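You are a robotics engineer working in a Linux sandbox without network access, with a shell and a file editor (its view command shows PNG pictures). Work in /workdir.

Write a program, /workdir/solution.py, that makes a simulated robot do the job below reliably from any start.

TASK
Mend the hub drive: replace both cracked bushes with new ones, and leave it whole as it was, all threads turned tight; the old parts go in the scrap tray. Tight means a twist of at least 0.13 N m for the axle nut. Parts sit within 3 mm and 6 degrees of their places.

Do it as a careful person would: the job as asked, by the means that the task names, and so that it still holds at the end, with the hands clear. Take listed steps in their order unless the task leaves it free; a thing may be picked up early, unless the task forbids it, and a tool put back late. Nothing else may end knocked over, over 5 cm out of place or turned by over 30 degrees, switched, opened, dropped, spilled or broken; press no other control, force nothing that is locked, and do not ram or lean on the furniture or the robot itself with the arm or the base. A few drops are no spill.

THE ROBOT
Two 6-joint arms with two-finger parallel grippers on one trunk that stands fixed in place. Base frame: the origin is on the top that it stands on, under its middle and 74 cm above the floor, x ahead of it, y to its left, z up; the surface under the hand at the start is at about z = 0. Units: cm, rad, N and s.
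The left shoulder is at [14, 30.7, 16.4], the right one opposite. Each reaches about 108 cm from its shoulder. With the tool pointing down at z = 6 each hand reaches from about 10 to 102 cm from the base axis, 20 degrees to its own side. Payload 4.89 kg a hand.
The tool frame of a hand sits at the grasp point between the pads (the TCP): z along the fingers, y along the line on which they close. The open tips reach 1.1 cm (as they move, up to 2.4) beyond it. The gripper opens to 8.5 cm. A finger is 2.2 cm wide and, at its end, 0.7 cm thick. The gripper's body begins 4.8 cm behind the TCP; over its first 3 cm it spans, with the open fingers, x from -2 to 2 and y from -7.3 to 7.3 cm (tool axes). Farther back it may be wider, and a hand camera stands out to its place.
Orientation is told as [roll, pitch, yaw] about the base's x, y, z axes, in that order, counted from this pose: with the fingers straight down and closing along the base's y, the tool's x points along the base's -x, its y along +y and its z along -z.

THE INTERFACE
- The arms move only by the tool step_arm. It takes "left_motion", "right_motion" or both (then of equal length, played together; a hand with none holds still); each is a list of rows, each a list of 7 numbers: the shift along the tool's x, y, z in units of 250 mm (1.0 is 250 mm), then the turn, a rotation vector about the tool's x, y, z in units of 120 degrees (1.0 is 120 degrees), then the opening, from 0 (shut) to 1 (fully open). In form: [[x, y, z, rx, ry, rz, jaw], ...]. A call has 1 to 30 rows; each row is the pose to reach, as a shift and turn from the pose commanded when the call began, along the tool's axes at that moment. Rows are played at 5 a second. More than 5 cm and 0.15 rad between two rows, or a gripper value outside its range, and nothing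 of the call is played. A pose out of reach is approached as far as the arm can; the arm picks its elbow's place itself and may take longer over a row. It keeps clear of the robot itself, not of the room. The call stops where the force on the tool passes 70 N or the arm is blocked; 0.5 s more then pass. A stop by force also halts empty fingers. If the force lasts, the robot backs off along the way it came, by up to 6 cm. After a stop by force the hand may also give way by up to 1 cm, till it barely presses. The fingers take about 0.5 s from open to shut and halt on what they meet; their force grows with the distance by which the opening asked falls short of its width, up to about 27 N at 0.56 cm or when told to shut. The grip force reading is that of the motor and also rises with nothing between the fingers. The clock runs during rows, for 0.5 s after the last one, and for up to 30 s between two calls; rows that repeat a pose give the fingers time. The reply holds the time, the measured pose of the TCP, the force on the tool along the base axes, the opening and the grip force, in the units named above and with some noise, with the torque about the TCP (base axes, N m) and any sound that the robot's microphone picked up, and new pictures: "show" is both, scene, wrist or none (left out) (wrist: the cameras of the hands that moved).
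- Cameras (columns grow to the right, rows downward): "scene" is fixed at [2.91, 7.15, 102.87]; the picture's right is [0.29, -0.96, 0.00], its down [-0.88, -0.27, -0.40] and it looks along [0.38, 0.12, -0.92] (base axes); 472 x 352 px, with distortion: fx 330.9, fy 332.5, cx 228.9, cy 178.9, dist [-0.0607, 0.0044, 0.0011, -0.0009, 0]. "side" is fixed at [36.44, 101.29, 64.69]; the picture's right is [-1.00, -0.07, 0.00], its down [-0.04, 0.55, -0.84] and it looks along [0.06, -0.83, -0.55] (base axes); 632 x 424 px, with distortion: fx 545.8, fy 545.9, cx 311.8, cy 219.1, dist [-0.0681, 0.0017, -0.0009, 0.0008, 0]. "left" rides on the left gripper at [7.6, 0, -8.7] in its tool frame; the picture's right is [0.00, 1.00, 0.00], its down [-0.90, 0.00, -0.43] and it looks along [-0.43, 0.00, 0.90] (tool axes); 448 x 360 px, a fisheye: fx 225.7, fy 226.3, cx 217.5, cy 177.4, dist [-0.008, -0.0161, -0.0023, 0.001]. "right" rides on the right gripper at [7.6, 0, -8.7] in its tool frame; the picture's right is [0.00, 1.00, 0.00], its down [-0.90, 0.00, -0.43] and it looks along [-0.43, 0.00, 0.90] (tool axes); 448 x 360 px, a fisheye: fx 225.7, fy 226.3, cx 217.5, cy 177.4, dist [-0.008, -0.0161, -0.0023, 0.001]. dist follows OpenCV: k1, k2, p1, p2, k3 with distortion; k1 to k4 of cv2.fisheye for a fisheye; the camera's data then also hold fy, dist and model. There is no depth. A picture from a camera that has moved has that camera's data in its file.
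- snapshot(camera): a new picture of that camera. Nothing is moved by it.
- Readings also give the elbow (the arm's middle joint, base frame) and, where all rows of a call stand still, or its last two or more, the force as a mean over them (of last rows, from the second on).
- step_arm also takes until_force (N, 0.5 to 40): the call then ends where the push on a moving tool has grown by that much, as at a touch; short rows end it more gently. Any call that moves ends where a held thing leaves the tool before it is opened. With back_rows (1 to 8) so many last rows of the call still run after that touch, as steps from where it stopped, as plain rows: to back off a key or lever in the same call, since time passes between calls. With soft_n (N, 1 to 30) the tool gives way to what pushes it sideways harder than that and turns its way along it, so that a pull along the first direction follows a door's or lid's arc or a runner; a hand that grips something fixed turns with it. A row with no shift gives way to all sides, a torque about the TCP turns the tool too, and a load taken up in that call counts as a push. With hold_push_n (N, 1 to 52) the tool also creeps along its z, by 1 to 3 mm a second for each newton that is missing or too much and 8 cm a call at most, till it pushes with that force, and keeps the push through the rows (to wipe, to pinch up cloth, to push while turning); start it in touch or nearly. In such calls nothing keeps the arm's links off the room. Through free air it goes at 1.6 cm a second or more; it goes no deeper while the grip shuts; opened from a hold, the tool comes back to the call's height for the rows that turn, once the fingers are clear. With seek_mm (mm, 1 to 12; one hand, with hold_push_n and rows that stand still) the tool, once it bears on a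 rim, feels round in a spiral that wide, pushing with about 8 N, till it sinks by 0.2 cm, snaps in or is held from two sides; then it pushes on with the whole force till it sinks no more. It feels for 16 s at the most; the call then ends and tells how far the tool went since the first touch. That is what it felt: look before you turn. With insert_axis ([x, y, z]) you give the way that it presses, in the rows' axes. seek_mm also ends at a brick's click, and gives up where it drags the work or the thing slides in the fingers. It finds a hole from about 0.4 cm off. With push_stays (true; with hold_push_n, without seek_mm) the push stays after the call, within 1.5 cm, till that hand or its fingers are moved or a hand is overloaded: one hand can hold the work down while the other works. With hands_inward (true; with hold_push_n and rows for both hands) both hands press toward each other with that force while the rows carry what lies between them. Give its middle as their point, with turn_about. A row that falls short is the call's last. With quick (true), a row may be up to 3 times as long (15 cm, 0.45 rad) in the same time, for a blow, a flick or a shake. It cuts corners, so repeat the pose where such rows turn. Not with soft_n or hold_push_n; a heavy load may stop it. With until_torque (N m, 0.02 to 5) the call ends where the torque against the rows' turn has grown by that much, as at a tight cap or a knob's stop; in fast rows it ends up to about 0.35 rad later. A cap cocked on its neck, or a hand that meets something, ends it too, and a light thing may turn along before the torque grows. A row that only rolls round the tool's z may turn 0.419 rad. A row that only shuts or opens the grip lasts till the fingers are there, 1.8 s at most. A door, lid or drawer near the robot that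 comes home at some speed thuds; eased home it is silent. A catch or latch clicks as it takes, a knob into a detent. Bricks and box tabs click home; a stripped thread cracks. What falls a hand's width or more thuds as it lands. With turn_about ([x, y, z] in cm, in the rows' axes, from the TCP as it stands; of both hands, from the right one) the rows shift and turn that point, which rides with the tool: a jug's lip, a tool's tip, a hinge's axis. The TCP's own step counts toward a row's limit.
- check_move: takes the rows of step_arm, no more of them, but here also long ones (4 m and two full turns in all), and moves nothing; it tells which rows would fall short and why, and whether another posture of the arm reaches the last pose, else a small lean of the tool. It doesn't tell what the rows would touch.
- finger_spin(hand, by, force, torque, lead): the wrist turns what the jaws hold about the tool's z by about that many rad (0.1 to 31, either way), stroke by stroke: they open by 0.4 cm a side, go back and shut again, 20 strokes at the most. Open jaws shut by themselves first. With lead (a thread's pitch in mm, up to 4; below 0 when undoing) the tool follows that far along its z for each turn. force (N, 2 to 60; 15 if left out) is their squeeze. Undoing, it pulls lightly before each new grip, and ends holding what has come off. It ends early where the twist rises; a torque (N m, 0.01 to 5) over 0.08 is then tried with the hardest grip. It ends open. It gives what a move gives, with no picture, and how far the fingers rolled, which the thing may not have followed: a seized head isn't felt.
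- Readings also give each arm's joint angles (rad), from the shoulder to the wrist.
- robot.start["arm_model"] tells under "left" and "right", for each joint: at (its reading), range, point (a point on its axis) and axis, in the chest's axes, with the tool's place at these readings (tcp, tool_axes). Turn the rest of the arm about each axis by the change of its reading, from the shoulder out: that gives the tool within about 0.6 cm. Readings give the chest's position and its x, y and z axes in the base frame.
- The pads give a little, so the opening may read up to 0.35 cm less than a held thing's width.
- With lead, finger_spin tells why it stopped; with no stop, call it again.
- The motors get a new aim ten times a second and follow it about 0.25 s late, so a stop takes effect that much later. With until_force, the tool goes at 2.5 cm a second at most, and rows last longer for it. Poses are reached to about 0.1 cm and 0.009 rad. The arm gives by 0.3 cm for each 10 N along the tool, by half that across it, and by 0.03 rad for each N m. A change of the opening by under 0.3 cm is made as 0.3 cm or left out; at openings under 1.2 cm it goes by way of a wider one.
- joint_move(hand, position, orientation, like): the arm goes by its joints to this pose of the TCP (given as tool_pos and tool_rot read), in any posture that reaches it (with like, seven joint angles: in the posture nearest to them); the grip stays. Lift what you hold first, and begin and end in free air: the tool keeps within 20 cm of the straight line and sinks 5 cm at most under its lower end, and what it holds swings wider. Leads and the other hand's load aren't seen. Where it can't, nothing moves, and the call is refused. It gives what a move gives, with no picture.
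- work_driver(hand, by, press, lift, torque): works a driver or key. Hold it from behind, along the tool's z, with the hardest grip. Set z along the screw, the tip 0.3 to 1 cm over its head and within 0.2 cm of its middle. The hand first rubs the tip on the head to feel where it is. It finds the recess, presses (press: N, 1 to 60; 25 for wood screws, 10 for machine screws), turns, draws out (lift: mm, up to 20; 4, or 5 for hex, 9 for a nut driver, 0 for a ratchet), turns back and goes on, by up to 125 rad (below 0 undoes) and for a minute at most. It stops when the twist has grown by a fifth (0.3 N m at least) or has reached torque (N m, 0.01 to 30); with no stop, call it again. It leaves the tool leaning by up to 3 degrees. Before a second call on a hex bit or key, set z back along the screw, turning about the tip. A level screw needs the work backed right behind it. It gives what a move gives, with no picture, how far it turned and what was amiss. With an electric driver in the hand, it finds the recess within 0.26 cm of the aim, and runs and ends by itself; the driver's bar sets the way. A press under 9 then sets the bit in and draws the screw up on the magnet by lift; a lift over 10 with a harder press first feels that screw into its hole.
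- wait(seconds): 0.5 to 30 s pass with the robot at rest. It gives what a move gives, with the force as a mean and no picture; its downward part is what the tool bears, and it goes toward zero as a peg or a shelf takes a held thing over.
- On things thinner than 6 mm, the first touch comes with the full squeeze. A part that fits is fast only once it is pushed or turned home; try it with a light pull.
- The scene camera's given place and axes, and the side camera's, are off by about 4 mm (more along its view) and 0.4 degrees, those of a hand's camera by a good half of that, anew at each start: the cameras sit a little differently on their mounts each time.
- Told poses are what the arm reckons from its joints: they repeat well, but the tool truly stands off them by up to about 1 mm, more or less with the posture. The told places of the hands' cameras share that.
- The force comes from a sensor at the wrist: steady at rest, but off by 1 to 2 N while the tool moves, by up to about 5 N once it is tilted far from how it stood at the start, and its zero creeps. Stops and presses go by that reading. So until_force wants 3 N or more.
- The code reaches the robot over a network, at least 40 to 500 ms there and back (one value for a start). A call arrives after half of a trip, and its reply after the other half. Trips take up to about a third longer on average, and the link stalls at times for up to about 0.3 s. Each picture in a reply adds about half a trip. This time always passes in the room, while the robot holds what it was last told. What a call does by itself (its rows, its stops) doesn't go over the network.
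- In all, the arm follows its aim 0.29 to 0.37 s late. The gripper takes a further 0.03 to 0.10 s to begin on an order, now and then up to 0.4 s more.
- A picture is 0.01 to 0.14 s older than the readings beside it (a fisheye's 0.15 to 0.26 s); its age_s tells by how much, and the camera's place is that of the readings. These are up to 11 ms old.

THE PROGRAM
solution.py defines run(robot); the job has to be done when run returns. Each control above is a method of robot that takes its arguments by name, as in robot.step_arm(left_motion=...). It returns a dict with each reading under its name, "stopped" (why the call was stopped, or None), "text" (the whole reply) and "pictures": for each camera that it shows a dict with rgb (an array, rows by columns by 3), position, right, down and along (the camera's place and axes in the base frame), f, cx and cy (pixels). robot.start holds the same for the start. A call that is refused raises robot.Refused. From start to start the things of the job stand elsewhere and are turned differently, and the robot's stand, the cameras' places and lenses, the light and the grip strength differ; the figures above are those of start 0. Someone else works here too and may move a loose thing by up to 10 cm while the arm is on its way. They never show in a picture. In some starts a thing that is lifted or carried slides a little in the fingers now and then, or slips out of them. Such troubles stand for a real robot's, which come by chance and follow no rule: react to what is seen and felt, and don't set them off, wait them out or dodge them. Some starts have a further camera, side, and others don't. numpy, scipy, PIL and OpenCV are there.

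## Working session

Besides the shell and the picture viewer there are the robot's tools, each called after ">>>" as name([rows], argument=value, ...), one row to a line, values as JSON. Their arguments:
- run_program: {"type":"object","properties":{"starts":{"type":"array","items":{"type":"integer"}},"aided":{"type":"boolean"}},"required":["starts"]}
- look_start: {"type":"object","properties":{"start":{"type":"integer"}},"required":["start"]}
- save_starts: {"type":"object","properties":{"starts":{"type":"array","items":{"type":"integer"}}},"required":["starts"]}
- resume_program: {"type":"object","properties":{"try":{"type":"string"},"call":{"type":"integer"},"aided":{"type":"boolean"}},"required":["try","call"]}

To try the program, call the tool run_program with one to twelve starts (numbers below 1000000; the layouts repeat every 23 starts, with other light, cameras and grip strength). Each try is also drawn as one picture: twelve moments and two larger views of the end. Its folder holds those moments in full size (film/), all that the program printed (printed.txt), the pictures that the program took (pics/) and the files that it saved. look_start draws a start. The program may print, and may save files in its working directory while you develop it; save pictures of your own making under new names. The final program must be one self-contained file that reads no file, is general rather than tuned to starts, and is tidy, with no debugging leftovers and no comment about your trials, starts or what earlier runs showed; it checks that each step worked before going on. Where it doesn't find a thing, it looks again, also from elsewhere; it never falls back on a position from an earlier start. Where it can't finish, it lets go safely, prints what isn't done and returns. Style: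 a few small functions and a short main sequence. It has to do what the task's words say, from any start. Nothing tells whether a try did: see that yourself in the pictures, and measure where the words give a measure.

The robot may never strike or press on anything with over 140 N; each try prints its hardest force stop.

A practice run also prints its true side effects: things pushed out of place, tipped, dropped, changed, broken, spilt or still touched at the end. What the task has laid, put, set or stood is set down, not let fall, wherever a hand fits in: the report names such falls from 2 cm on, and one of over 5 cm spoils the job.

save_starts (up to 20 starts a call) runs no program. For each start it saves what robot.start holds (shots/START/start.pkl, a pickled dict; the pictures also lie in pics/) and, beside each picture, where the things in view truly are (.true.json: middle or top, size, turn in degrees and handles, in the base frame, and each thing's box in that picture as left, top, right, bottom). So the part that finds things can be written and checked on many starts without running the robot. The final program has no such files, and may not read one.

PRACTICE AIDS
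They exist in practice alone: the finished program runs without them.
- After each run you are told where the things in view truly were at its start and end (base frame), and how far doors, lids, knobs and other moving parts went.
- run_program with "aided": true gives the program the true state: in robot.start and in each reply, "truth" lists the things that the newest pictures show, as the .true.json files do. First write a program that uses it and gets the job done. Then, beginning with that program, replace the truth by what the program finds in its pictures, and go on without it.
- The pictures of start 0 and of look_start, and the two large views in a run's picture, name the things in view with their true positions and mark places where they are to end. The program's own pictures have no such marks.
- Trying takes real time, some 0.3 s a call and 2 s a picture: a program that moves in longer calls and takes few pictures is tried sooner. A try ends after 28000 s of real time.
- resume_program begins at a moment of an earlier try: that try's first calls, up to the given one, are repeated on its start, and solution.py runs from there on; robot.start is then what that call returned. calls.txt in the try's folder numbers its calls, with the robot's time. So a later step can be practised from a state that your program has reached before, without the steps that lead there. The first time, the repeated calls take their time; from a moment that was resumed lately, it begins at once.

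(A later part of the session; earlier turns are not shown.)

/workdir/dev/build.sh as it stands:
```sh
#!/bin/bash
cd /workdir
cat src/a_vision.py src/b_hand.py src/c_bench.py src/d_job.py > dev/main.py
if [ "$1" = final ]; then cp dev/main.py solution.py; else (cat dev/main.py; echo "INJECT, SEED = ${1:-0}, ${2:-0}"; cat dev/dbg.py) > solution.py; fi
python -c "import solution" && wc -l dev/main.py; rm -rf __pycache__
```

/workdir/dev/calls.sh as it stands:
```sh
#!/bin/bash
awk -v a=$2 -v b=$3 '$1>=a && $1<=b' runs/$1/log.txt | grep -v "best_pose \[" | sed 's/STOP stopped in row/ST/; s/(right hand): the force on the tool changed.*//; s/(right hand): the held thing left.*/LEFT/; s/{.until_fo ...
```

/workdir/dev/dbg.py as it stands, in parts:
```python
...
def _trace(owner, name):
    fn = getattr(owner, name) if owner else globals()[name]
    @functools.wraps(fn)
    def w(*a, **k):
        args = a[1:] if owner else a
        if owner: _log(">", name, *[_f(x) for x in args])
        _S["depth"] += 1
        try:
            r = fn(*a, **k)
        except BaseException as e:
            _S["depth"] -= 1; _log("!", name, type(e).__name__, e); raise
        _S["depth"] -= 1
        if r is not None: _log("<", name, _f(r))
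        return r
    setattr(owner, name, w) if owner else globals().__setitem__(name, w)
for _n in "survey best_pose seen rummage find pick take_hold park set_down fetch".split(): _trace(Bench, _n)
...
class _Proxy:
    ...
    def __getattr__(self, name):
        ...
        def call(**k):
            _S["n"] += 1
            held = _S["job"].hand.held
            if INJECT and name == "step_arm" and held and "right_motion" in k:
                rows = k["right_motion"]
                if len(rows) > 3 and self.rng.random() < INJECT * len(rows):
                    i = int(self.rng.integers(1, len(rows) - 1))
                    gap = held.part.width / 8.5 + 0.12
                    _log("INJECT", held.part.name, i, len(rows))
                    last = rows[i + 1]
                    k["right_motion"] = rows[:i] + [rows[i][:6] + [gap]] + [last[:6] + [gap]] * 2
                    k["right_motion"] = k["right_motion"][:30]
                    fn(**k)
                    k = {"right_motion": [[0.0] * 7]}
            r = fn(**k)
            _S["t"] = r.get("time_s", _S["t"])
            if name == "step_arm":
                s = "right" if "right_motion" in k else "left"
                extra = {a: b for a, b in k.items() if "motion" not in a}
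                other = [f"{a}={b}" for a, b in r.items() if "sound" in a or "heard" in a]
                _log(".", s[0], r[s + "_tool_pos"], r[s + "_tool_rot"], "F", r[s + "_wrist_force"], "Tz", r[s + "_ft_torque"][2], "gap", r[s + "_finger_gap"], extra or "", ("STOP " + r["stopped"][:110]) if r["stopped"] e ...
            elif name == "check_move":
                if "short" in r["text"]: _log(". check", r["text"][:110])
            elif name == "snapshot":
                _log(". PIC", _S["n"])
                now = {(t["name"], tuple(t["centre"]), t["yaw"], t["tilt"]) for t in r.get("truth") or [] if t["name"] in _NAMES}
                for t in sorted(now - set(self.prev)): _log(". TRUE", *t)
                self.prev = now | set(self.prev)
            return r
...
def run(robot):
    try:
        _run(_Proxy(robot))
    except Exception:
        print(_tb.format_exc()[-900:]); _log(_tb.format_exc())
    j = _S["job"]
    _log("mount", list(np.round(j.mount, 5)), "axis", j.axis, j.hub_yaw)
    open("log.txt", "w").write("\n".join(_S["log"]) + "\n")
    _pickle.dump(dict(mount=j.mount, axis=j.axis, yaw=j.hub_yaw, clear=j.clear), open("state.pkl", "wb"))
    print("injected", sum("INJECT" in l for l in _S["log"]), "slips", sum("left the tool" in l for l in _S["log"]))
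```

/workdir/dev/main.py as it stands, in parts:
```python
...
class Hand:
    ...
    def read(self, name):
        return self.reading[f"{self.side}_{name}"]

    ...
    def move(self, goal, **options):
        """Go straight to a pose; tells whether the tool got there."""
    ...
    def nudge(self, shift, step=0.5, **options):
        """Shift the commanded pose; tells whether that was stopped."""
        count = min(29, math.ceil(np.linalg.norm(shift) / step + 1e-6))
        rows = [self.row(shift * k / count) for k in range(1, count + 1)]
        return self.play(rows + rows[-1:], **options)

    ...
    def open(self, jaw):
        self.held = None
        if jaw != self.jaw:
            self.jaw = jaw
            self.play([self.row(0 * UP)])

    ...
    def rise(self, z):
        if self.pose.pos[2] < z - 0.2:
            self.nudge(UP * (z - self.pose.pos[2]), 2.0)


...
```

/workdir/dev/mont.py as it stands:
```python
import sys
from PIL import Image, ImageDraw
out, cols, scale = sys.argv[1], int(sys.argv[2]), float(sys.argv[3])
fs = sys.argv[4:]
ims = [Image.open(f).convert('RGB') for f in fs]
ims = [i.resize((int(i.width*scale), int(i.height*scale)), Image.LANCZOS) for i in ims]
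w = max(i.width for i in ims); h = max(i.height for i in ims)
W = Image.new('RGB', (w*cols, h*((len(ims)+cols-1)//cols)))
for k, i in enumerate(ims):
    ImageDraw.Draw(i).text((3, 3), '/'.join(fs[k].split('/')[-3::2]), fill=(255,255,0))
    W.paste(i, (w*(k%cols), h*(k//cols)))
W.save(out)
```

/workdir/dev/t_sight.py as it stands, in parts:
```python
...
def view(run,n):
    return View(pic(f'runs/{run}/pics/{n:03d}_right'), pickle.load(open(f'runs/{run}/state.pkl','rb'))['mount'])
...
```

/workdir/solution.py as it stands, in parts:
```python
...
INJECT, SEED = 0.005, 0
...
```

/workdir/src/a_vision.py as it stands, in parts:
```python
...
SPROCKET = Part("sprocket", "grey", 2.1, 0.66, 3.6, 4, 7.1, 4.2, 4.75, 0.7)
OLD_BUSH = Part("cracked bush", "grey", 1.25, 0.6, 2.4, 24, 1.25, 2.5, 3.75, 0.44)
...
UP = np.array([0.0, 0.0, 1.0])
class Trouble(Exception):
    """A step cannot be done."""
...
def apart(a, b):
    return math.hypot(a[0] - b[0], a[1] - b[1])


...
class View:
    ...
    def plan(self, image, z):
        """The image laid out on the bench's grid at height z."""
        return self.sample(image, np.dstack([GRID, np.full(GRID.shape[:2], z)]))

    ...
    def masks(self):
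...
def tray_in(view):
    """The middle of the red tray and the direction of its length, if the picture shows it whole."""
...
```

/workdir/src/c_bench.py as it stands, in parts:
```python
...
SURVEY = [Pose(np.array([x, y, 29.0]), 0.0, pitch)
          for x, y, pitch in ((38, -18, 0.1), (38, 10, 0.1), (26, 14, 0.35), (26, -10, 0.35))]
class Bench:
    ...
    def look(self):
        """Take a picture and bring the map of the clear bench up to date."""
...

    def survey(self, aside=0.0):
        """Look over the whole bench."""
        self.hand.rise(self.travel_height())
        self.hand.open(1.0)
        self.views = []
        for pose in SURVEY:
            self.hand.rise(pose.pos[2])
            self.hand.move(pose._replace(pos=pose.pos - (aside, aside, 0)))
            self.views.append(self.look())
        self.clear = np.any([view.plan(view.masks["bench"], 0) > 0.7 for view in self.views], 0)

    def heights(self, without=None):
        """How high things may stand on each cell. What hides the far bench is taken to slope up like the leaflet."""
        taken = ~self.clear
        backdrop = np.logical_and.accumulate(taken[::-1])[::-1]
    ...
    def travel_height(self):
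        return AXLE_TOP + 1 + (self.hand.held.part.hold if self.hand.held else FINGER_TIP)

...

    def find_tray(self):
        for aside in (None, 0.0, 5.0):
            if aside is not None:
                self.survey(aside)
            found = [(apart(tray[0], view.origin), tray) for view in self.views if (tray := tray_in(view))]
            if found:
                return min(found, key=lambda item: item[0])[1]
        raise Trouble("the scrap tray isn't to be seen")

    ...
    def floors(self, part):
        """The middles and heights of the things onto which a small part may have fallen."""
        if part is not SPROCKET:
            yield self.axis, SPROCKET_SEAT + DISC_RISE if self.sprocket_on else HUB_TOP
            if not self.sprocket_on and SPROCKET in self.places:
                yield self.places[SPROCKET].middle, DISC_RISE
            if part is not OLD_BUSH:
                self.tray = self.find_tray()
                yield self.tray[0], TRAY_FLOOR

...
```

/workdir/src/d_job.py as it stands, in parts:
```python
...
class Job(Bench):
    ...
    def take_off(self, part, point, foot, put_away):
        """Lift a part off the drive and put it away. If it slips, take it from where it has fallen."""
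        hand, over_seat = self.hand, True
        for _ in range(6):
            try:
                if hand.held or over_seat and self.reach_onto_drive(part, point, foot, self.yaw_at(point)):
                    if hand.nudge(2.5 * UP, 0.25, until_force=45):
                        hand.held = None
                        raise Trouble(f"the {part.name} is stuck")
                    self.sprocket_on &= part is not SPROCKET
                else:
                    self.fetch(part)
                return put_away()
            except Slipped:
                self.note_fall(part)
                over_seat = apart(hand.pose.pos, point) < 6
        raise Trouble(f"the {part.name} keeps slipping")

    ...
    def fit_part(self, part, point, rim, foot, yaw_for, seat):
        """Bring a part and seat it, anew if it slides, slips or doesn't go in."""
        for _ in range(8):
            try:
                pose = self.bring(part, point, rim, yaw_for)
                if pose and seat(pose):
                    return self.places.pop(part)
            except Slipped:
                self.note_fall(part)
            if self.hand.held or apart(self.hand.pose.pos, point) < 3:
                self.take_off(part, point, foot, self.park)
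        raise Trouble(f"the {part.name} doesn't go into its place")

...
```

```bash
cd /workdir && cat > dev/ed.py <<'EOF'
s=path=None
def edit(p):
    global s, path
    if path: save()
    path='/workdir/'+p; s=open(path).read()
def save(): open(path,'w').write(s)
def swap(name, nxt, new, ind="    "):
    global s
    a=s.index(f"{ind}def {name}("); b=s.index(f"{ind}def {nxt}(",a) if nxt else len(s)
    if nxt and s[:b].endswith("    @staticmethod\n"): b-=len("    @staticmethod\n")
    s=s[:a]+new+s[b:]
def rep(a,b):
    global s
    assert a in s, a
    s=s.replace(a,b)
EOF
PYTHONPATH=dev python - <<'EOF'
from ed import *
edit('src/c_bench.py')
swap("survey","heights",'''    def survey(self, aside=0.0):
        """Look over the whole bench, and note where it is clear and where the tray stands."""
        hand, self.views = self.hand, []
        hand.rise(SURVEY[0].pos[2])
        if not hand.held:
            hand.open(1.0)
        for pose in SURVEY:
            hand.move(pose._replace(pos=pose.pos - (aside, aside, 0)))
            self.views.append(self.look())
        self.clear = np.any([view.plan(view.masks["bench"], 0) > 0.7 for view in self.views], 0)
        trays = [(apart(tray[0], view.origin), tray) for view in self.views if (tray := tray_in(view))]
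        self.tray = min(trays, key=lambda item: item[0])[1] if trays else None

''')
swap("find_tray","seen",'''    def find_tray(self):
        for aside in (0.0, 5.0, -5.0):
            self.survey(aside)
            if self.tray:
                return self.tray
        raise Trouble("the scrap tray isn't to be seen")

''')
rep('''            if part is not OLD_BUSH:
                self.tray = self.find_tray()
''','''            if self.tray and part is not OLD_BUSH:
''')
edit('src/d_job.py')
rep("if hand.nudge(2.5 * UP, 0.25, until_force=45):","if hand.nudge(UP * max(self.travel_height() - hand.pose.pos[2], 0.5), 0.4, until_force=45):")
rep('''                    return self.places.pop(part)
''','''                    del self.places[part]
                    return
''')
save()
EOF
dev/build.sh 0.005 0
```

```text
984 dev/main.py
```

>>> run_program(starts=[13,20,21,22,0,6,2,4,10,18], aided=true)

```text
start 13: the program ran to its end; ended at 182 s after 75 calls; force stops 0; side effects: none; picture: runs/024_start13/film.png
truly, at the start (base frame, cm): new bush middle [38.4, -11.0, 1.2], turned -103.0 degrees; new bush middle [40.7, 6.0, 1.2], turned -102.0 degrees; chain sprocket middle [31.5, 3.0, 9.5], turned -90.0 degrees; axle spacer middle [31.5, 3.0, 11.9], turned -90.0 degrees; axle nut middle [31.5, 3.0, 13.2], turned -90.0 degrees; scrap top [26.2, 21.4, 0.4], turned -121.0 degrees; leaflet middle [55.0, -7.3, 13.3], turned -95.0 degrees
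truly, at the end (base frame, cm): new bush middle [38.4, -11.0, 1.2], turned -103.0 degrees; new bush middle [40.7, 6.0, 1.2], turned -102.0 degrees; chain sprocket middle [31.5, 3.0, 9.5], turned -90.0 degrees; axle spacer middle [31.5, 3.0, 11.9], turned -90.0 degrees; axle nut middle [36.2, 16.5, 0.7], turned 55.0 degrees; scrap top [26.2, 21.4, 0.4], turned -121.0 degrees; scrap tray middle [26.2, 21.4, 1.8], turned -121.0 degrees; leaflet middle [55.0, -7.3, 13.3], turned -95.0 degrees
Stopped: 45 is not a number from 0.5 to 40. Not done: strip drive, swap bushes, build drive
injected 0 slips 0

start 20: the program ran to its end; ended at 181 s after 72 calls; force stops 0; side effects: none; picture: runs/024_start20/film.png
truly, at the start (base frame, cm): new bush middle [35.9, -18.0, 1.2], turned 89.0 degrees; new bush middle [45.4, -1.9, 1.2], turned -175.0 degrees; chain sprocket middle [31.5, 3.0, 9.5], turned -90.0 degrees; axle spacer middle [31.5, 3.0, 11.9], turned -90.0 degrees; axle nut middle [31.5, 3.0, 13.2], turned -90.0 degrees; scrap top [18.0, 22.0, 0.4], turned -112.0 degrees; leaflet middle [62.5, 11.8, 13.3], turned -85.0 degrees
truly, at the end (base frame, cm): new bush middle [35.9, -18.0, 1.2], turned 89.0 degrees; new bush middle [45.4, -1.9, 1.2], turned -175.0 degrees; chain sprocket middle [31.5, 3.0, 9.5], turned -90.0 degrees; axle spacer middle [31.5, 3.0, 11.9], turned -90.0 degrees; axle nut middle [40.9, -9.0, 0.7], turned 11.0 degrees; scrap top [18.0, 22.0, 0.4], turned -112.0 degrees; leaflet middle [62.5, 11.8, 13.3], turned -85.0 degrees; blue plug middle [39.4, -41.6, 0.7], turned -90.0 degrees
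Stopped: 45 is not a number from 0.5 to 40. Not done: strip drive, swap bushes, build drive
injected 0 slips 0

start 21: the program ran to its end; ended at 156 s after 76 calls; force stops 0; side effects: none; picture: runs/024_start21/film.png
truly, at the start (base frame, cm): new bush middle [21.4, 0.3, 1.2], turned -91.0 degrees; new bush middle [32.9, -16.3, 1.2], turned -97.0 degrees; chain sprocket middle [31.5, 3.0, 9.5], turned -90.0 degrees; axle spacer middle [31.5, 3.0, 11.9], turned -90.0 degrees; axle nut middle [31.5, 3.0, 13.2], turned -90.0 degrees; scrap top [30.7, 22.5, 0.4], turned -90.0 degrees; leaflet middle [58.3, 13.6, 13.3], turned -108.0 degrees; scrap tray middle [30.7, 22.5, 1.8], turned -90.0 degrees
truly, at the end (base frame, cm): new bush middle [21.4, 0.3, 1.2], turned -91.0 degrees; new bush middle [32.9, -16.3, 1.2], turned -97.0 degrees; chain sprocket middle [31.5, 3.0, 9.5], turned -90.0 degrees; axle spacer middle [31.5, 3.0, 11.9], turned -90.0 degrees; axle nut middle [41.7, 13.5, 0.7], turned 56.0 degrees; scrap top [30.7, 22.5, 0.4], turned -90.0 degrees; leaflet middle [58.3, 13.6, 13.3], turned -108.0 degrees; scrap tray middle [30.7, 22.5, 1.8], turned -90.0 degrees
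Stopped: 45 is not a number from 0.5 to 40. Not done: strip drive, swap bushes, build drive
injected 0 slips 0

start 22: the program ran to its end; ended at 171 s after 76 calls; force stops 0; side effects: none; picture: runs/024_start22/film.png
truly, at the start (base frame, cm): new bush middle [35.7, -19.6, 1.2], turned 116.0 degrees; new bush middle [42.6, 11.6, 1.2], turned -155.0 degrees; chain sprocket middle [31.5, 8.0, 9.5], turned -90.0 degrees; axle spacer middle [31.5, 8.0, 11.9], turned -90.0 degrees; axle nut middle [31.5, 8.0, 13.2], turned -90.0 degrees; scrap top [28.0, 23.1, 0.4], turned -98.0 degrees; leaflet middle [64.0, 20.6, 13.3], turned -90.0 degrees
truly, at the end (base frame, cm): new bush middle [35.7, -19.6, 1.2], turned 116.0 degrees; new bush middle [42.6, 11.6, 1.2], turned -155.0 degrees; chain sprocket middle [31.5, 8.0, 9.5], turned -90.0 degrees; axle spacer middle [31.5, 8.0, 11.9], turned -90.0 degrees; axle nut middle [39.6, 19.7, 0.7], turned 56.0 degrees; scrap top [28.0, 23.1, 0.4], turned -98.0 degrees; scrap tray middle [28.0, 23.1, 1.8], turned -98.0 degrees; leaflet middle [64.0, 20.6, 13.3], turned -90.0 degrees
Stopped: 45 is not a number from 0.5 to 40. Not done: strip drive, swap bushes, build drive
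injected 1 slips 0

start 0: the program ran to its end; ended at 155 s after 73 calls; force stops 0; side effects: none; picture: runs/024_start0/film.png
truly, at the start (base frame, cm): new bush middle [30.5, 18.4, 1.2], turned -96.0 degrees; new bush middle [18.3, 2.8, 1.2], turned -157.0 degrees; chain sprocket middle [31.5, 8.0, 9.5], turned -90.0 degrees; axle spacer middle [31.5, 8.0, 11.9], turned -90.0 degrees; axle nut middle [31.5, 8.0, 13.2], turned -90.0 degrees; scrap top [30.7, 29.4, 0.4], turned -103.0 degrees; leaflet middle [58.8, 9.2, 13.3], turned -87.0 degrees
truly, at the end (base frame, cm): new bush middle [30.5, 18.4, 1.2], turned -96.0 degrees; new bush middle [18.3, 2.8, 1.2], turned -157.0 degrees; chain sprocket middle [31.5, 8.0, 9.5], turned -90.0 degrees; axle spacer middle [31.5, 8.0, 11.9], turned -90.0 degrees; axle nut middle [39.7, 20.5, 0.7], turned 56.0 degrees; scrap top [30.7, 29.4, 0.4], turned -103.0 degrees; leaflet middle [58.8, 9.2, 13.3], turned -87.0 degrees; scrap tray middle [30.7, 29.4, 1.8], turned -103.0 degrees
Stopped: 45 is not a number from 0.5 to 40. Not done: strip drive, swap bushes, build drive
injected 0 slips 0

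start 6: the program ran to its end; ended at 177 s after 74 calls; force stops 0; side effects: none; picture: runs/024_start6/film.png
truly, at the start (base frame, cm): new bush middle [22.6, -19.5, 1.2], turned -106.0 degrees; new bush middle [45.3, 3.1, 1.2], turned -101.0 degrees; chain sprocket middle [31.5, 8.0, 9.5], turned -90.0 degrees; axle spacer middle [31.5, 8.0, 11.9], turned -90.0 degrees; axle nut middle [31.5, 8.0, 13.2], turned -90.0 degrees; scrap top [32.8, 22.9, 0.4], turned -102.0 degrees; leaflet middle [59.6, 12.5, 13.3], turned -93.0 degrees; blue plug middle [39.4, -36.6, 0.7], turned -90.0 degrees
truly, at the end (base frame, cm): new bush middle [22.6, -19.5, 1.2], turned -106.0 degrees; new bush middle [45.3, 3.1, 1.2], turned -101.0 degrees; chain sprocket middle [31.5, 8.0, 9.5], turned -90.0 degrees; axle spacer middle [31.5, 8.0, 11.9], turned -90.0 degrees; axle nut middle [42.1, -3.0, 0.7], turned -19.0 degrees; scrap top [32.8, 22.9, 0.4], turned -102.0 degrees; leaflet middle [59.6, 12.5, 13.3], turned -93.0 degrees; scrap tray middle [32.8, 22.9, 1.8], turned -102.0 degrees; blue plug middle [39.4, -36.6, 0.7], turned -90.0 degrees
Stopped: 45 is not a number from 0.5 to 40. Not done: strip drive, swap bushes, build drive
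injected 0 slips 0

start 2: the program ran to its end; ended at 163 s after 76 calls; force stops 0; side effects: none; picture: runs/024_start2/film.png
truly, at the start (base frame, cm): new bush middle [36.7, -6.8, 1.2], turned -92.0 degrees; new bush middle [18.0, 5.1, 1.2], turned -32.0 degrees; chain sprocket middle [31.5, 8.0, 9.5], turned -90.0 degrees; axle spacer middle [31.5, 8.0, 11.9], turned -90.0 degrees; axle nut middle [31.5, 8.0, 13.2], turned -90.0 degrees; scrap top [25.0, 24.6, 0.4], turned -121.0 degrees; leaflet middle [55.0, 5.8, 13.3], turned -76.0 degrees
truly, at the end (base frame, cm): new bush middle [36.7, -6.8, 1.2], turned -92.0 degrees; new bush middle [18.0, 5.1, 1.2], turned -32.0 degrees; chain sprocket middle [31.5, 8.0, 9.5], turned -90.0 degrees; axle spacer middle [31.5, 8.0, 11.9], turned -90.0 degrees; axle nut middle [36.0, 21.7, 0.7], turned -34.0 degrees; scrap top [25.0, 24.6, 0.4], turned -121.0 degrees; scrap tray middle [25.0, 24.6, 1.8], turned -121.0 degrees; leaflet middle [55.0, 5.8, 13.3], turned -76.0 degrees
Stopped: 45 is not a number from 0.5 to 40. Not done: strip drive, swap bushes, build drive
injected 0 slips 0

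start 4: the program ran to its end; ended at 153 s after 73 calls; force stops 0; side effects: none; picture: runs/024_start4/film.png
truly, at the start (base frame, cm): new bush middle [26.4, -9.2, 1.2], turned 168.0 degrees; new bush middle [26.2, -4.1, 1.2], turned 72.0 degrees; chain sprocket middle [31.5, 13.0, 9.5], turned -90.0 degrees; axle spacer middle [31.5, 13.0, 11.9], turned -90.0 degrees; axle nut middle [31.5, 13.0, 13.2], turned -90.0 degrees; scrap top [36.1, 28.7, 0.4], turned -74.0 degrees; leaflet middle [60.4, 4.3, 13.3], turned -88.0 degrees; scrap tray middle [36.1, 28.7, 1.8], turned -74.0 degrees
truly, at the end (base frame, cm): new bush middle [26.4, -9.2, 1.2], turned 168.0 degrees; new bush middle [26.2, -4.1, 1.2], turned 72.0 degrees; chain sprocket middle [31.5, 13.0, 9.5], turned -90.0 degrees; axle spacer middle [31.5, 13.0, 11.9], turned -90.0 degrees; axle nut middle [25.4, 27.0, 0.7], turned 11.0 degrees; scrap top [36.1, 28.7, 0.4], turned -74.0 degrees; scrap tray middle [36.1, 28.7, 1.8], turned -74.0 degrees
Stopped: 45 is not a number from 0.5 to 40. Not done: strip drive, swap bushes, build drive
injected 0 slips 0

start 10: the program ran to its end; ended at 159 s after 75 calls; force stops 0; side effects: none; picture: runs/024_start10/film.png
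truly, at the start (base frame, cm): new bush middle [31.6, -4.4, 1.2], turned 86.0 degrees; new bush middle [15.1, 12.9, 1.2], turned 42.0 degrees; chain sprocket middle [31.5, 8.0, 9.5], turned -90.0 degrees; axle spacer middle [31.5, 8.0, 11.9], turned -90.0 degrees; axle nut middle [31.5, 8.0, 13.2], turned -90.0 degrees; scrap top [28.0, 27.2, 0.4], turned -109.0 degrees; leaflet middle [54.8, -2.3, 13.3], turned -88.0 degrees
truly, at the end (base frame, cm): new bush middle [31.6, -4.4, 1.2], turned 86.0 degrees; new bush middle [15.1, 12.9, 1.2], turned 42.0 degrees; chain sprocket middle [31.5, 8.0, 9.5], turned -90.0 degrees; axle spacer middle [31.5, 8.0, 11.9], turned -90.0 degrees; axle nut middle [39.8, 20.7, 0.7], turned 56.0 degrees; scrap top [28.0, 27.2, 0.4], turned -109.0 degrees; scrap tray middle [28.0, 27.2, 1.8], turned -109.0 degrees; leaflet middle [54.8, -2.3, 13.3], turned -88.0 degrees
Stopped: 45 is not a number from 0.5 to 40. Not done: strip drive, swap bushes, build drive
injected 0 slips 0

start 18: the program ran to its end; ended at 162 s after 72 calls; force stops 0; side effects: none; picture: runs/024_start18/film.png
truly, at the start (base frame, cm): new bush middle [20.9, -11.7, 1.2], turned 105.0 degrees; new bush middle [39.2, -16.3, 1.2], turned 161.0 degrees; chain sprocket middle [31.5, 13.0, 9.5], turned -90.0 degrees; axle spacer middle [31.5, 13.0, 11.9], turned -90.0 degrees; axle nut middle [31.5, 13.0, 13.2], turned -90.0 degrees; scrap top [18.6, 15.8, 0.4], turned -77.0 degrees; leaflet middle [60.1, 6.7, 13.3], turned -101.0 degrees
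truly, at the end (base frame, cm): new bush middle [20.9, -11.7, 1.2], turned 105.0 degrees; new bush middle [39.2, -16.3, 1.2], turned 161.0 degrees; chain sprocket middle [31.5, 13.0, 9.5], turned -90.0 degrees; axle spacer middle [31.5, 13.0, 11.9], turned -90.0 degrees; axle nut middle [27.1, 26.9, 0.7], turned -94.0 degrees; scrap top [18.6, 15.8, 0.4], turned -77.0 degrees; scrap tray middle [18.6, 15.8, 1.8], turned -77.0 degrees; leaflet middle [60.1, 6.7, 13.3], turned -101.0 degrees
Stopped: 45 is not a number from 0.5 to 40. Not done: strip drive, swap bushes, build drive
injected 0 slips 0
```

```bash
cd /workdir && sed -i 's/until_force=45/until_force=35/' src/d_job.py && dev/build.sh 0.005 0
```

```text
984 dev/main.py
```

>>> run_program(starts=[13,20,21,22,0,6,4,18], aided=true)

```text
start 13: the program ran to its end; ended at 349 s after 142 calls; force stops 0; side effects: none; picture: runs/025_start13/film.png
truly, at the start (base frame, cm): new bush middle [38.4, -11.0, 1.2], turned -103.0 degrees; new bush middle [40.7, 6.0, 1.2], turned -102.0 degrees; chain sprocket middle [31.5, 3.0, 9.5], turned -90.0 degrees; axle spacer middle [31.5, 3.0, 11.9], turned -90.0 degrees; axle nut middle [31.5, 3.0, 13.2], turned -90.0 degrees; scrap top [26.2, 21.4, 0.4], turned -121.0 degrees; leaflet middle [55.0, -7.3, 13.3], turned -95.0 degrees
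truly, at the end (base frame, cm): new bush middle [38.4, -11.0, 1.2], turned -103.0 degrees; new bush middle [40.7, 6.0, 1.2], turned -102.0 degrees; new bush middle [29.0, 5.5, 7.9], turned -90.0 degrees; new bush middle [29.0, 0.5, 7.9], turned -90.0 degrees; chain sprocket middle [19.2, -14.3, 1.8], turned -90.0 degrees; axle spacer middle [18.8, 11.4, 0.7], turned -90.0 degrees; axle nut middle [37.5, 16.2, 0.7], turned 56.0 degrees; cracked bush middle [27.1, 23.5, 1.6], turned -154.0 degrees; cracked bush middle [25.0, 19.5, 1.6], turned -94.0 degrees; scrap top [26.2, 21.4, 0.4], turned -121.0 degrees; scrap tray middle [26.2, 21.4, 1.8], turned -121.0 degrees; leaflet middle [55.0, -7.3, 13.3], turned -95.0 degrees
 line 1012, in w
    r = fn(*a, **k)
  File "solution.py", line 844, in bring
    self.fetch(part)
    ~~~~~~~~~~^^^^^^
  File "solution.py", line 1012, in w
    r = fn(*a, **k)
  File "solution.py", line 650, in fetch
    if self.pick(part):
       ~~~~~~~~~^^^^^^
  File "solution.py", line 1012, in w
    r = fn(*a, **k)
  File "solution.py", line 578, in pick
    place = self.places[part] = self.find(part)
                                ~~~~~~~~~^^^^^^
  File "solution.py", line 1012, in w
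    r = fn(*a, **k)
  File "solution.py", line 560, in find
    for guess in self.guesses(part):
                 ~~~~~~~~~~~~^^^^^^
  File "solution.py", line 546, in guesses
    yield from self.seen(part, self.views, near)
               ~~~~~~~~~^^^^^^^^^^^^^^^^^^^^^^^^
  File "solution.py", line 1012, in w
    r = fn(*a, **k)
TypeError: Bench.seen() takes 3 positional arguments but 4 were given

injected 3 slips 0

start 20: the program ran to its end; ended at 363 s after 145 calls; force stops 0; side effects: none; picture: runs/025_start20/film.png
truly, at the start (base frame, cm): new bush middle [35.9, -18.0, 1.2], turned 89.0 degrees; new bush middle [45.4, -1.9, 1.2], turned -175.0 degrees; chain sprocket middle [31.5, 3.0, 9.5], turned -90.0 degrees; axle spacer middle [31.5, 3.0, 11.9], turned -90.0 degrees; axle nut middle [31.5, 3.0, 13.2], turned -90.0 degrees; scrap top [18.0, 22.0, 0.4], turned -112.0 degrees; leaflet middle [62.5, 11.8, 13.3], turned -85.0 degrees
truly, at the end (base frame, cm): new bush middle [35.9, -18.0, 1.2], turned 89.0 degrees; new bush middle [45.4, -1.9, 1.2], turned -175.0 degrees; chain sprocket middle [37.7, 23.0, 1.8], turned -89.0 degrees; axle spacer middle [23.0, -10.1, 0.7], turned -46.0 degrees; axle nut middle [42.3, -7.7, 0.7], turned 11.0 degrees; cracked bush middle [18.8, 24.6, 1.6], turned -138.0 degrees; cracked bush middle [16.9, 19.7, 1.6], turned -49.0 degrees; scrap top [18.0, 22.0, 0.4], turned -112.0 degrees; scrap tray middle [18.0, 22.0, 1.8], turned -112.0 degrees
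 line 1012, in w
    r = fn(*a, **k)
  File "solution.py", line 844, in bring
    self.fetch(part)
    ~~~~~~~~~~^^^^^^
  File "solution.py", line 1012, in w
    r = fn(*a, **k)
  File "solution.py", line 650, in fetch
    if self.pick(part):
       ~~~~~~~~~^^^^^^
  File "solution.py", line 1012, in w
    r = fn(*a, **k)
  File "solution.py", line 578, in pick
    place = self.places[part] = self.find(part)
                                ~~~~~~~~~^^^^^^
  File "solution.py", line 1012, in w
    r = fn(*a, **k)
  File "solution.py", line 560, in find
    for guess in self.guesses(part):
                 ~~~~~~~~~~~~^^^^^^
  File "solution.py", line 546, in guesses
    yield from self.seen(part, self.views, near)
               ~~~~~~~~~^^^^^^^^^^^^^^^^^^^^^^^^
  File "solution.py", line 1012, in w
    r = fn(*a, **k)
TypeError: Bench.seen() takes 3 positional arguments but 4 were given

injected 1 slips 0

start 21: the program ran to its end; ended at 332 s after 158 calls; force stops 0; side effects: none; picture: runs/025_start21/film.png
truly, at the start (base frame, cm): new bush middle [21.4, 0.3, 1.2], turned -91.0 degrees; new bush middle [32.9, -16.3, 1.2], turned -97.0 degrees; chain sprocket middle [31.5, 3.0, 9.5], turned -90.0 degrees; axle spacer middle [31.5, 3.0, 11.9], turned -90.0 degrees; axle nut middle [31.5, 3.0, 13.2], turned -90.0 degrees; scrap top [30.7, 22.5, 0.4], turned -90.0 degrees; leaflet middle [58.3, 13.6, 13.3], turned -108.0 degrees; scrap tray middle [30.7, 22.5, 1.8], turned -90.0 degrees
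truly, at the end (base frame, cm): new bush middle [21.4, 0.3, 1.2], turned -91.0 degrees; new bush middle [32.9, -16.3, 1.2], turned -97.0 degrees; new bush middle [29.0, 5.5, 7.9], turned -90.0 degrees; chain sprocket middle [45.7, -16.4, 1.8], turned -94.0 degrees; axle spacer middle [20.3, 14.0, 0.7], turned -134.0 degrees; axle nut middle [41.8, 13.5, 0.7], turned 56.0 degrees; cracked bush middle [30.6, 25.0, 1.6], turned -110.0 degrees; cracked bush middle [30.8, 20.2, 1.6], turned -80.0 degrees; scrap top [30.7, 22.5, 0.4], turned -90.0 degrees; scrap tray middle [30.7, 22.5, 1.8], turned -90.0 degrees; leaflet middle [58.3, 13.6, 13.3], turned -108.0 degrees
 line 1012, in w
    r = fn(*a, **k)
  File "solution.py", line 844, in bring
    self.fetch(part)
    ~~~~~~~~~~^^^^^^
  File "solution.py", line 1012, in w
    r = fn(*a, **k)
  File "solution.py", line 650, in fetch
    if self.pick(part):
       ~~~~~~~~~^^^^^^
  File "solution.py", line 1012, in w
    r = fn(*a, **k)
  File "solution.py", line 578, in pick
    place = self.places[part] = self.find(part)
                                ~~~~~~~~~^^^^^^
  File "solution.py", line 1012, in w
    r = fn(*a, **k)
  File "solution.py", line 560, in find
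    for guess in self.guesses(part):
                 ~~~~~~~~~~~~^^^^^^
  File "solution.py", line 546, in guesses
    yield from self.seen(part, self.views, near)
               ~~~~~~~~~^^^^^^^^^^^^^^^^^^^^^^^^
  File "solution.py", line 1012, in w
    r = fn(*a, **k)
TypeError: Bench.seen() takes 3 positional arguments but 4 were given

injected 2 slips 0

start 22: the program ran to its end; ended at 238 s after 111 calls; force stops 0; side effects: none; picture: runs/025_start22/film.png
truly, at the start (base frame, cm): new bush middle [35.7, -19.6, 1.2], turned 116.0 degrees; new bush middle [42.6, 11.6, 1.2], turned -155.0 degrees; chain sprocket middle [31.5, 8.0, 9.5], turned -90.0 degrees; axle spacer middle [31.5, 8.0, 11.9], turned -90.0 degrees; axle nut middle [31.5, 8.0, 13.2], turned -90.0 degrees; scrap top [28.0, 23.1, 0.4], turned -98.0 degrees; leaflet middle [64.0, 20.6, 13.3], turned -90.0 degrees
truly, at the end (base frame, cm): new bush middle [35.7, -19.6, 1.2], turned 116.0 degrees; new bush middle [42.6, 11.6, 1.2], turned -155.0 degrees; new bush middle [28.9, 10.6, 7.9], turned -90.0 degrees; chain sprocket middle [31.3, 5.8, 12.2], turned -92.0 degrees; axle spacer middle [42.7, -3.2, 0.7], turned -117.0 degrees; axle nut middle [39.5, 19.7, 0.7], turned 56.0 degrees; scrap top [28.0, 23.1, 0.4], turned -98.0 degrees; scrap tray middle [28.0, 23.1, 1.8], turned -98.0 degrees; blue plug middle [39.5, -36.6, 0.7], turned -90.0 degrees; leaflet middle [64.0, 20.6, 13.3], turned -90.0 degrees; blue lead middle [28.7, -39.0, 0.3]
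^^^^^^^^^^^^^^^^^^^^^^
  File "solution.py", line 1012, in w
    r = fn(*a, **k)
  File "solution.py", line 769, in take_off
    self.fetch(part)
    ~~~~~~~~~~^^^^^^
  File "solution.py", line 1012, in w
    r = fn(*a, **k)
  File "solution.py", line 650, in fetch
    if self.pick(part):
       ~~~~~~~~~^^^^^^
  File "solution.py", line 1012, in w
    r = fn(*a, **k)
  File "solution.py", line 578, in pick
    place = self.places[part] = self.find(part)
                                ~~~~~~~~~^^^^^^
  File "solution.py", line 1012, in w
    r = fn(*a, **k)
  File "solution.py", line 567, in find
    for place in [place] if score > 0.8 else self.seen(part, [view], guess.middle):
                                             ~~~~~~~~~^^^^^^^^^^^^^^^^^^^^^^^^^^^^
  File "solution.py", line 1012, in w
    r = fn(*a, **k)
TypeError: Bench.seen() takes 3 positional arguments but 4 were given

injected 3 slips 0

start 0: the program ran to its end; ended at 282 s after 127 calls; force stops 0; side effects: none; picture: runs/025_start0/film.png
truly, at the start (base frame, cm): new bush middle [30.5, 18.4, 1.2], turned -96.0 degrees; new bush middle [18.3, 2.8, 1.2], turned -157.0 degrees; chain sprocket middle [31.5, 8.0, 9.5], turned -90.0 degrees; axle spacer middle [31.5, 8.0, 11.9], turned -90.0 degrees; axle nut middle [31.5, 8.0, 13.2], turned -90.0 degrees; scrap top [30.7, 29.4, 0.4], turned -103.0 degrees; leaflet middle [58.8, 9.2, 13.3], turned -87.0 degrees
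truly, at the end (base frame, cm): new bush middle [30.5, 18.4, 1.2], turned -96.0 degrees; new bush middle [18.3, 2.8, 1.2], turned -157.0 degrees; new bush middle [29.0, 10.5, 7.9], turned -90.0 degrees; new bush middle [29.0, 5.5, 7.9], turned -90.0 degrees; chain sprocket middle [20.1, -10.0, 1.8], turned -90.0 degrees; axle spacer middle [20.3, 18.6, 0.7], turned -121.0 degrees; axle nut middle [39.7, 20.3, 0.7], turned 56.0 degrees; cracked bush middle [30.8, 31.4, 1.6], turned -124.0 degrees; cracked bush middle [30.2, 27.0, 1.6], turned -79.0 degrees; scrap top [30.7, 29.4, 0.4], turned -103.0 degrees; scrap tray middle [30.7, 29.4, 1.8], turned -103.0 degrees; leaflet middle [58.8, 9.2, 13.3], turned -87.0 degrees
 line 1012, in w
    r = fn(*a, **k)
  File "solution.py", line 844, in bring
    self.fetch(part)
    ~~~~~~~~~~^^^^^^
  File "solution.py", line 1012, in w
    r = fn(*a, **k)
  File "solution.py", line 650, in fetch
    if self.pick(part):
       ~~~~~~~~~^^^^^^
  File "solution.py", line 1012, in w
    r = fn(*a, **k)
  File "solution.py", line 578, in pick
    place = self.places[part] = self.find(part)
                                ~~~~~~~~~^^^^^^
  File "solution.py", line 1012, in w
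    r = fn(*a, **k)
  File "solution.py", line 560, in find
    for guess in self.guesses(part):
                 ~~~~~~~~~~~~^^^^^^
  File "solution.py", line 546, in guesses
    yield from self.seen(part, self.views, near)
               ~~~~~~~~~^^^^^^^^^^^^^^^^^^^^^^^^
  File "solution.py", line 1012, in w
    r = fn(*a, **k)
TypeError: Bench.seen() takes 3 positional arguments but 4 were given

injected 0 slips 0

start 6: the program ran to its end; ended at 234 s after 99 calls; force stops 0; side effects: none; picture: runs/025_start6/film.png
truly, at the start (base frame, cm): new bush middle [22.6, -19.5, 1.2], turned -106.0 degrees; new bush middle [45.3, 3.1, 1.2], turned -101.0 degrees; chain sprocket middle [31.5, 8.0, 9.5], turned -90.0 degrees; axle spacer middle [31.5, 8.0, 11.9], turned -90.0 degrees; axle nut middle [31.5, 8.0, 13.2], turned -90.0 degrees; scrap top [32.8, 22.9, 0.4], turned -102.0 degrees; leaflet middle [59.6, 12.5, 13.3], turned -93.0 degrees; blue plug middle [39.4, -36.6, 0.7], turned -90.0 degrees
truly, at the end (base frame, cm): new bush middle [22.6, -19.5, 1.2], turned -106.0 degrees; new bush middle [45.3, 3.1, 1.2], turned -101.0 degrees; new bush middle [29.0, 10.5, 7.9], turned -90.0 degrees; chain sprocket middle [31.3, 5.8, 12.2], turned -91.0 degrees; axle spacer middle [20.0, 18.5, 0.7], turned -121.0 degrees; axle nut middle [42.3, -2.9, 0.7], turned -19.0 degrees; cracked bush middle [34.0, 10.5, 7.9], turned -90.0 degrees; scrap top [32.8, 22.9, 0.4], turned -102.0 degrees; scrap tray middle [32.8, 22.9, 1.8], turned -102.0 degrees; leaflet middle [59.6, 12.5, 13.3], turned -93.0 degrees; blue plug middle [39.4, -36.6, 0.7], turned -90.0 degrees; blue lead middle [28.6, -39.0, 0.3]
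^^^^^^^^^^^^^^^^^^^^^^
  File "solution.py", line 1012, in w
    r = fn(*a, **k)
  File "solution.py", line 769, in take_off
    self.fetch(part)
    ~~~~~~~~~~^^^^^^
  File "solution.py", line 1012, in w
    r = fn(*a, **k)
  File "solution.py", line 650, in fetch
    if self.pick(part):
       ~~~~~~~~~^^^^^^
  File "solution.py", line 1012, in w
    r = fn(*a, **k)
  File "solution.py", line 578, in pick
    place = self.places[part] = self.find(part)
                                ~~~~~~~~~^^^^^^
  File "solution.py", line 1012, in w
    r = fn(*a, **k)
  File "solution.py", line 567, in find
    for place in [place] if score > 0.8 else self.seen(part, [view], guess.middle):
                                             ~~~~~~~~~^^^^^^^^^^^^^^^^^^^^^^^^^^^^
  File "solution.py", line 1012, in w
    r = fn(*a, **k)
TypeError: Bench.seen() takes 3 positional arguments but 4 were given

injected 2 slips 0

start 4: the program ran to its end; ended at 289 s after 136 calls; force stops 0; side effects: none; picture: runs/025_start4/film.png
truly, at the start (base frame, cm): new bush middle [26.4, -9.2, 1.2], turned 168.0 degrees; new bush middle [26.2, -4.1, 1.2], turned 72.0 degrees; chain sprocket middle [31.5, 13.0, 9.5], turned -90.0 degrees; axle spacer middle [31.5, 13.0, 11.9], turned -90.0 degrees; axle nut middle [31.5, 13.0, 13.2], turned -90.0 degrees; scrap top [36.1, 28.7, 0.4], turned -74.0 degrees; leaflet middle [60.4, 4.3, 13.3], turned -88.0 degrees; scrap tray middle [36.1, 28.7, 1.8], turned -74.0 degrees
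truly, at the end (base frame, cm): new bush middle [26.4, -9.2, 1.2], turned 168.0 degrees; new bush middle [26.2, -4.1, 1.2], turned 72.0 degrees; new bush middle [29.0, 15.5, 7.9], turned -90.0 degrees; new bush middle [29.0, 10.5, 7.9], turned -90.0 degrees; chain sprocket middle [39.2, -8.2, 1.8], turned -90.0 degrees; axle spacer middle [20.6, 1.5, 0.7], turned -46.0 degrees; axle nut middle [25.3, 27.1, 0.7], turned 11.0 degrees; cracked bush middle [35.2, 30.8, 1.6], turned -93.0 degrees; cracked bush middle [36.8, 26.3, 1.6], turned -34.0 degrees; scrap top [36.1, 28.7, 0.4], turned -74.0 degrees; scrap tray middle [36.1, 28.7, 1.8], turned -74.0 degrees; leaflet middle [60.4, 4.3, 13.3], turned -88.0 degrees
 line 1012, in w
    r = fn(*a, **k)
  File "solution.py", line 844, in bring
    self.fetch(part)
    ~~~~~~~~~~^^^^^^
  File "solution.py", line 1012, in w
    r = fn(*a, **k)
  File "solution.py", line 650, in fetch
    if self.pick(part):
       ~~~~~~~~~^^^^^^
  File "solution.py", line 1012, in w
    r = fn(*a, **k)
  File "solution.py", line 578, in pick
    place = self.places[part] = self.find(part)
                                ~~~~~~~~~^^^^^^
  File "solution.py", line 1012, in w
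    r = fn(*a, **k)
  File "solution.py", line 560, in find
    for guess in self.guesses(part):
                 ~~~~~~~~~~~~^^^^^^
  File "solution.py", line 546, in guesses
    yield from self.seen(part, self.views, near)
               ~~~~~~~~~^^^^^^^^^^^^^^^^^^^^^^^^
  File "solution.py", line 1012, in w
    r = fn(*a, **k)
TypeError: Bench.seen() takes 3 positional arguments but 4 were given

injected 1 slips 0

start 18: the program ran to its end; ended at 311 s after 141 calls; force stops 0; side effects: none; picture: runs/025_start18/film.png
truly, at the start (base frame, cm): new bush middle [20.9, -11.7, 1.2], turned 105.0 degrees; new bush middle [39.2, -16.3, 1.2], turned 161.0 degrees; chain sprocket middle [31.5, 13.0, 9.5], turned -90.0 degrees; axle spacer middle [31.5, 13.0, 11.9], turned -90.0 degrees; axle nut middle [31.5, 13.0, 13.2], turned -90.0 degrees; scrap top [18.6, 15.8, 0.4], turned -77.0 degrees; leaflet middle [60.1, 6.7, 13.3], turned -101.0 degrees
truly, at the end (base frame, cm): new bush middle [20.9, -11.7, 1.2], turned 105.0 degrees; new bush middle [39.2, -16.3, 1.2], turned 161.0 degrees; new bush middle [29.0, 15.5, 7.9], turned -90.0 degrees; new bush middle [29.0, 10.5, 7.9], turned -90.0 degrees; chain sprocket middle [34.2, 33.6, 1.8], turned -90.0 degrees; axle spacer middle [21.7, 1.0, 0.7], turned -90.0 degrees; axle nut middle [42.8, 23.0, 0.7], turned 56.0 degrees; cracked bush middle [17.9, 18.2, 1.6], turned -109.0 degrees; cracked bush middle [19.3, 13.4, 1.6], turned -4.0 degrees; scrap top [18.6, 15.8, 0.4], turned -77.0 degrees; scrap tray middle [18.6, 15.8, 1.8], turned -77.0 degrees; leaflet middle [60.1, 6.7, 13.3], turned -101.0 degrees
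 line 1012, in w
    r = fn(*a, **k)
  File "solution.py", line 844, in bring
    self.fetch(part)
    ~~~~~~~~~~^^^^^^
  File "solution.py", line 1012, in w
    r = fn(*a, **k)
  File "solution.py", line 650, in fetch
    if self.pick(part):
       ~~~~~~~~~^^^^^^
  File "solution.py", line 1012, in w
    r = fn(*a, **k)
  File "solution.py", line 578, in pick
    place = self.places[part] = self.find(part)
                                ~~~~~~~~~^^^^^^
  File "solution.py", line 1012, in w
    r = fn(*a, **k)
  File "solution.py", line 560, in find
    for guess in self.guesses(part):
                 ~~~~~~~~~~~~^^^^^^
  File "solution.py", line 546, in guesses
    yield from self.seen(part, self.views, near)
               ~~~~~~~~~^^^^^^^^^^^^^^^^^^^^^^^^
  File "solution.py", line 1012, in w
    r = fn(*a, **k)
TypeError: Bench.seen() takes 3 positional arguments but 4 were given

injected 2 slips 0
```

```bash
cd /workdir && PYTHONPATH=dev python - <<'EOF'
from ed import *
edit('dev/dbg.py')
rep("    setattr(owner, name, w) if owner else","    if owner and isinstance(vars(owner).get(name), staticmethod): w = staticmethod(w)\n    setattr(owner, name, w) if owner else")
rep("print(_tb.format_exc()[-900:])","print(_tb.format_exc()[-150:])")
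save()
EOF
grep INJECT runs/025_start*/log.txt | sed 's/  */ /g' | cut -c6-; n=$(grep "INJECT sprocket" runs/025_start6/log.txt | head -1 | awk '{print $1}'); dev/calls.sh 025_start6 $((n-2)) $((n+20)) 130 | grep -v "File\|~~\|\^\^" | head -40;  python dev/mont.py /tmp/m.png 2 1.2 $(ls runs/025_start6/pics/*right.png | tail -1) $(ls runs/025_start6/film/* | tail -1)
```

```text
025_start13/log.txt: 95 237 INJECT sprocket 7 14
025_start13/log.txt: 116 288 INJECT cracked bush 11 14
025_start13/log.txt: 126 311 INJECT cracked bush 11 22
025_start18/log.txt: 83 183 INJECT spacer 10 15
025_start18/log.txt: 126 276 INJECT cracked bush 4 22
025_start20/log.txt: 95 235 INJECT sprocket 15 19
025_start21/log.txt: 95 202 INJECT sprocket 6 8
025_start21/log.txt: 140 296 INJECT cracked bush 5 22
025_start22/log.txt: 70 155 INJECT axle nut 8 14
025_start22/log.txt: 79 177 INJECT spacer 3 10
025_start22/log.txt: 104 229 INJECT sprocket 1 8
025_start4/log.txt: 97 208 INJECT sprocket 8 14
025_start6/log.txt: 83 199 INJECT spacer 10 14
025_start6/log.txt: 93 224 INJECT sprocket 1 8
 91 224 . r [31.4, 7.96, 19.54] [-0.002, 0.0, 1.758] F [-0.2, 0.3, -4.9] Tz 0.0 gap 4.03 uf35 
 91 224 > park
 92 224 < best_pose Po([16.5 -7.75 4.77],1.76,0.00)
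 93 224 INJECT sprocket 1 8
 93 228 . r [25.04, 1.27, 19.57] [-0.002, 0.0, 1.758] F [0.0, 0.2, -0.3] Tz 0.02 gap 0.0 
 93 228 ! park Slipped 
 93 228 > fetch sprocket
 93 228 > pick sprocket
 93 228 > find sprocket
 94 228 < best_pose Po([25.04 1.27 4.75],0.79,0)
 95 231 . r [25.03, 1.27, 17.3] [-0.002, 0.004, 0.791] F [-0.2, 0.0, 0.0] Tz 0.02 gap 0.0 
 96 233 . r [25.01, 1.25, 17.28] [0.0, -0.003, 0.791] F [-0.4, 0.3, 0.0] Tz 0.02 gap 5.92 
 97 233 . PIC 97
 97 233 . TRUE axle nut (42.3, -2.9, 0.7) -19.0 0
 97 233 . TRUE axle spacer (20.0, 18.5, 0.7) -121.0 0
 97 233 . TRUE chain sprocket (31.3, 5.8, 12.2) -91.0 48
 97 233 . TRUE new bush (29.0, 10.5, 7.9) -90.0 0
 97 233 > seen sprocket [view] [25.04 1.27 1.8 ]
 97 233 ! seen TypeError Bench.seen() takes 3 positional arguments but 4 were given
 97 233 ! find TypeError Bench.seen() takes 3 positional arguments but 4 were given
 97 233 ! pick TypeError Bench.seen() takes 3 positional arguments but 4 were given
 97 233 ! fetch TypeError Bench.seen() takes 3 positional arguments but 4 were given
 97 233 ! take_off TypeError Bench.seen() takes 3 positional arguments but 4 were given
 97 233 ! strip_drive TypeError Bench.seen() takes 3 positional arguments but 4 were given
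 97 233 Traceback (most recent call last):
 97 233 mount [np.float64(0.16049), np.float64(0.31974), np.float64(0.00142), np.float64(-0.00184), np.float64(-0.00157), np.float
```

View /tmp/m.png

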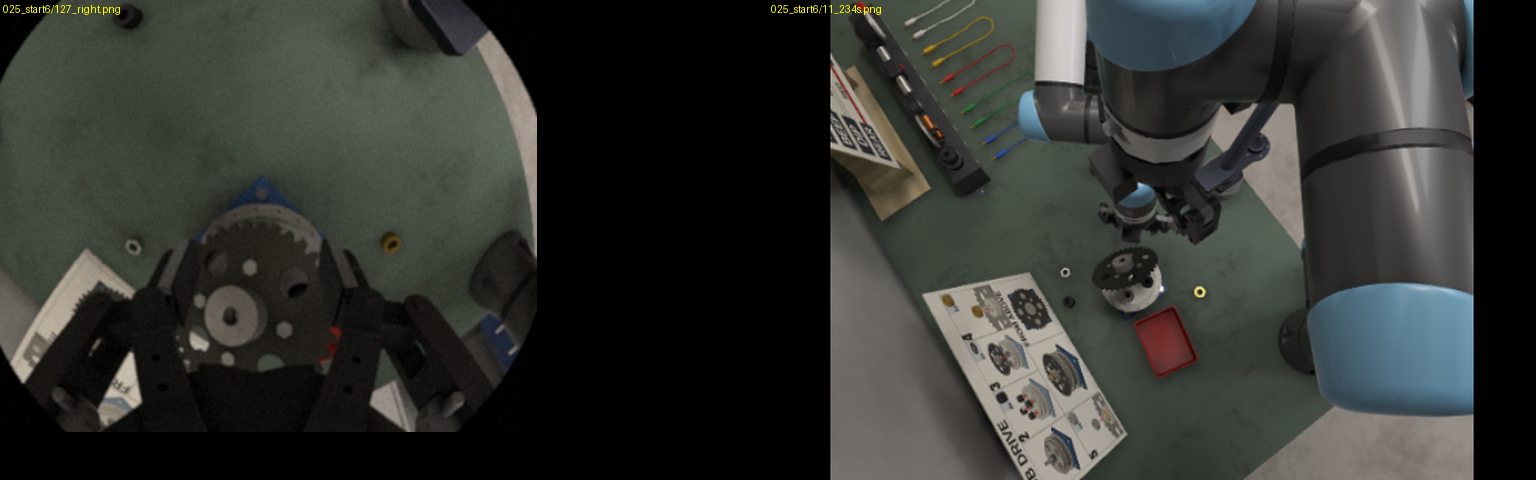

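```bash
cd /workdir && PYTHONPATH=dev python - <<'EOF'
from ed import *
edit('dev/dbg.py')
rep('''if INJECT and name == "step_arm" and held and "right_motion" in k:''','''if INJECT and name == "step_arm" and held and "right_motion" in k and held.part is not SPROCKET:''')
rep('''self.rng.random() < INJECT * len(rows):''','''self.rng.random() < INJECT * (len(rows) * 0.3 if "until_force" in k else 2.5 * len(rows)):''')
save()
EOF
dev/build.sh 0.007 1
```

```text
984 dev/main.py
```

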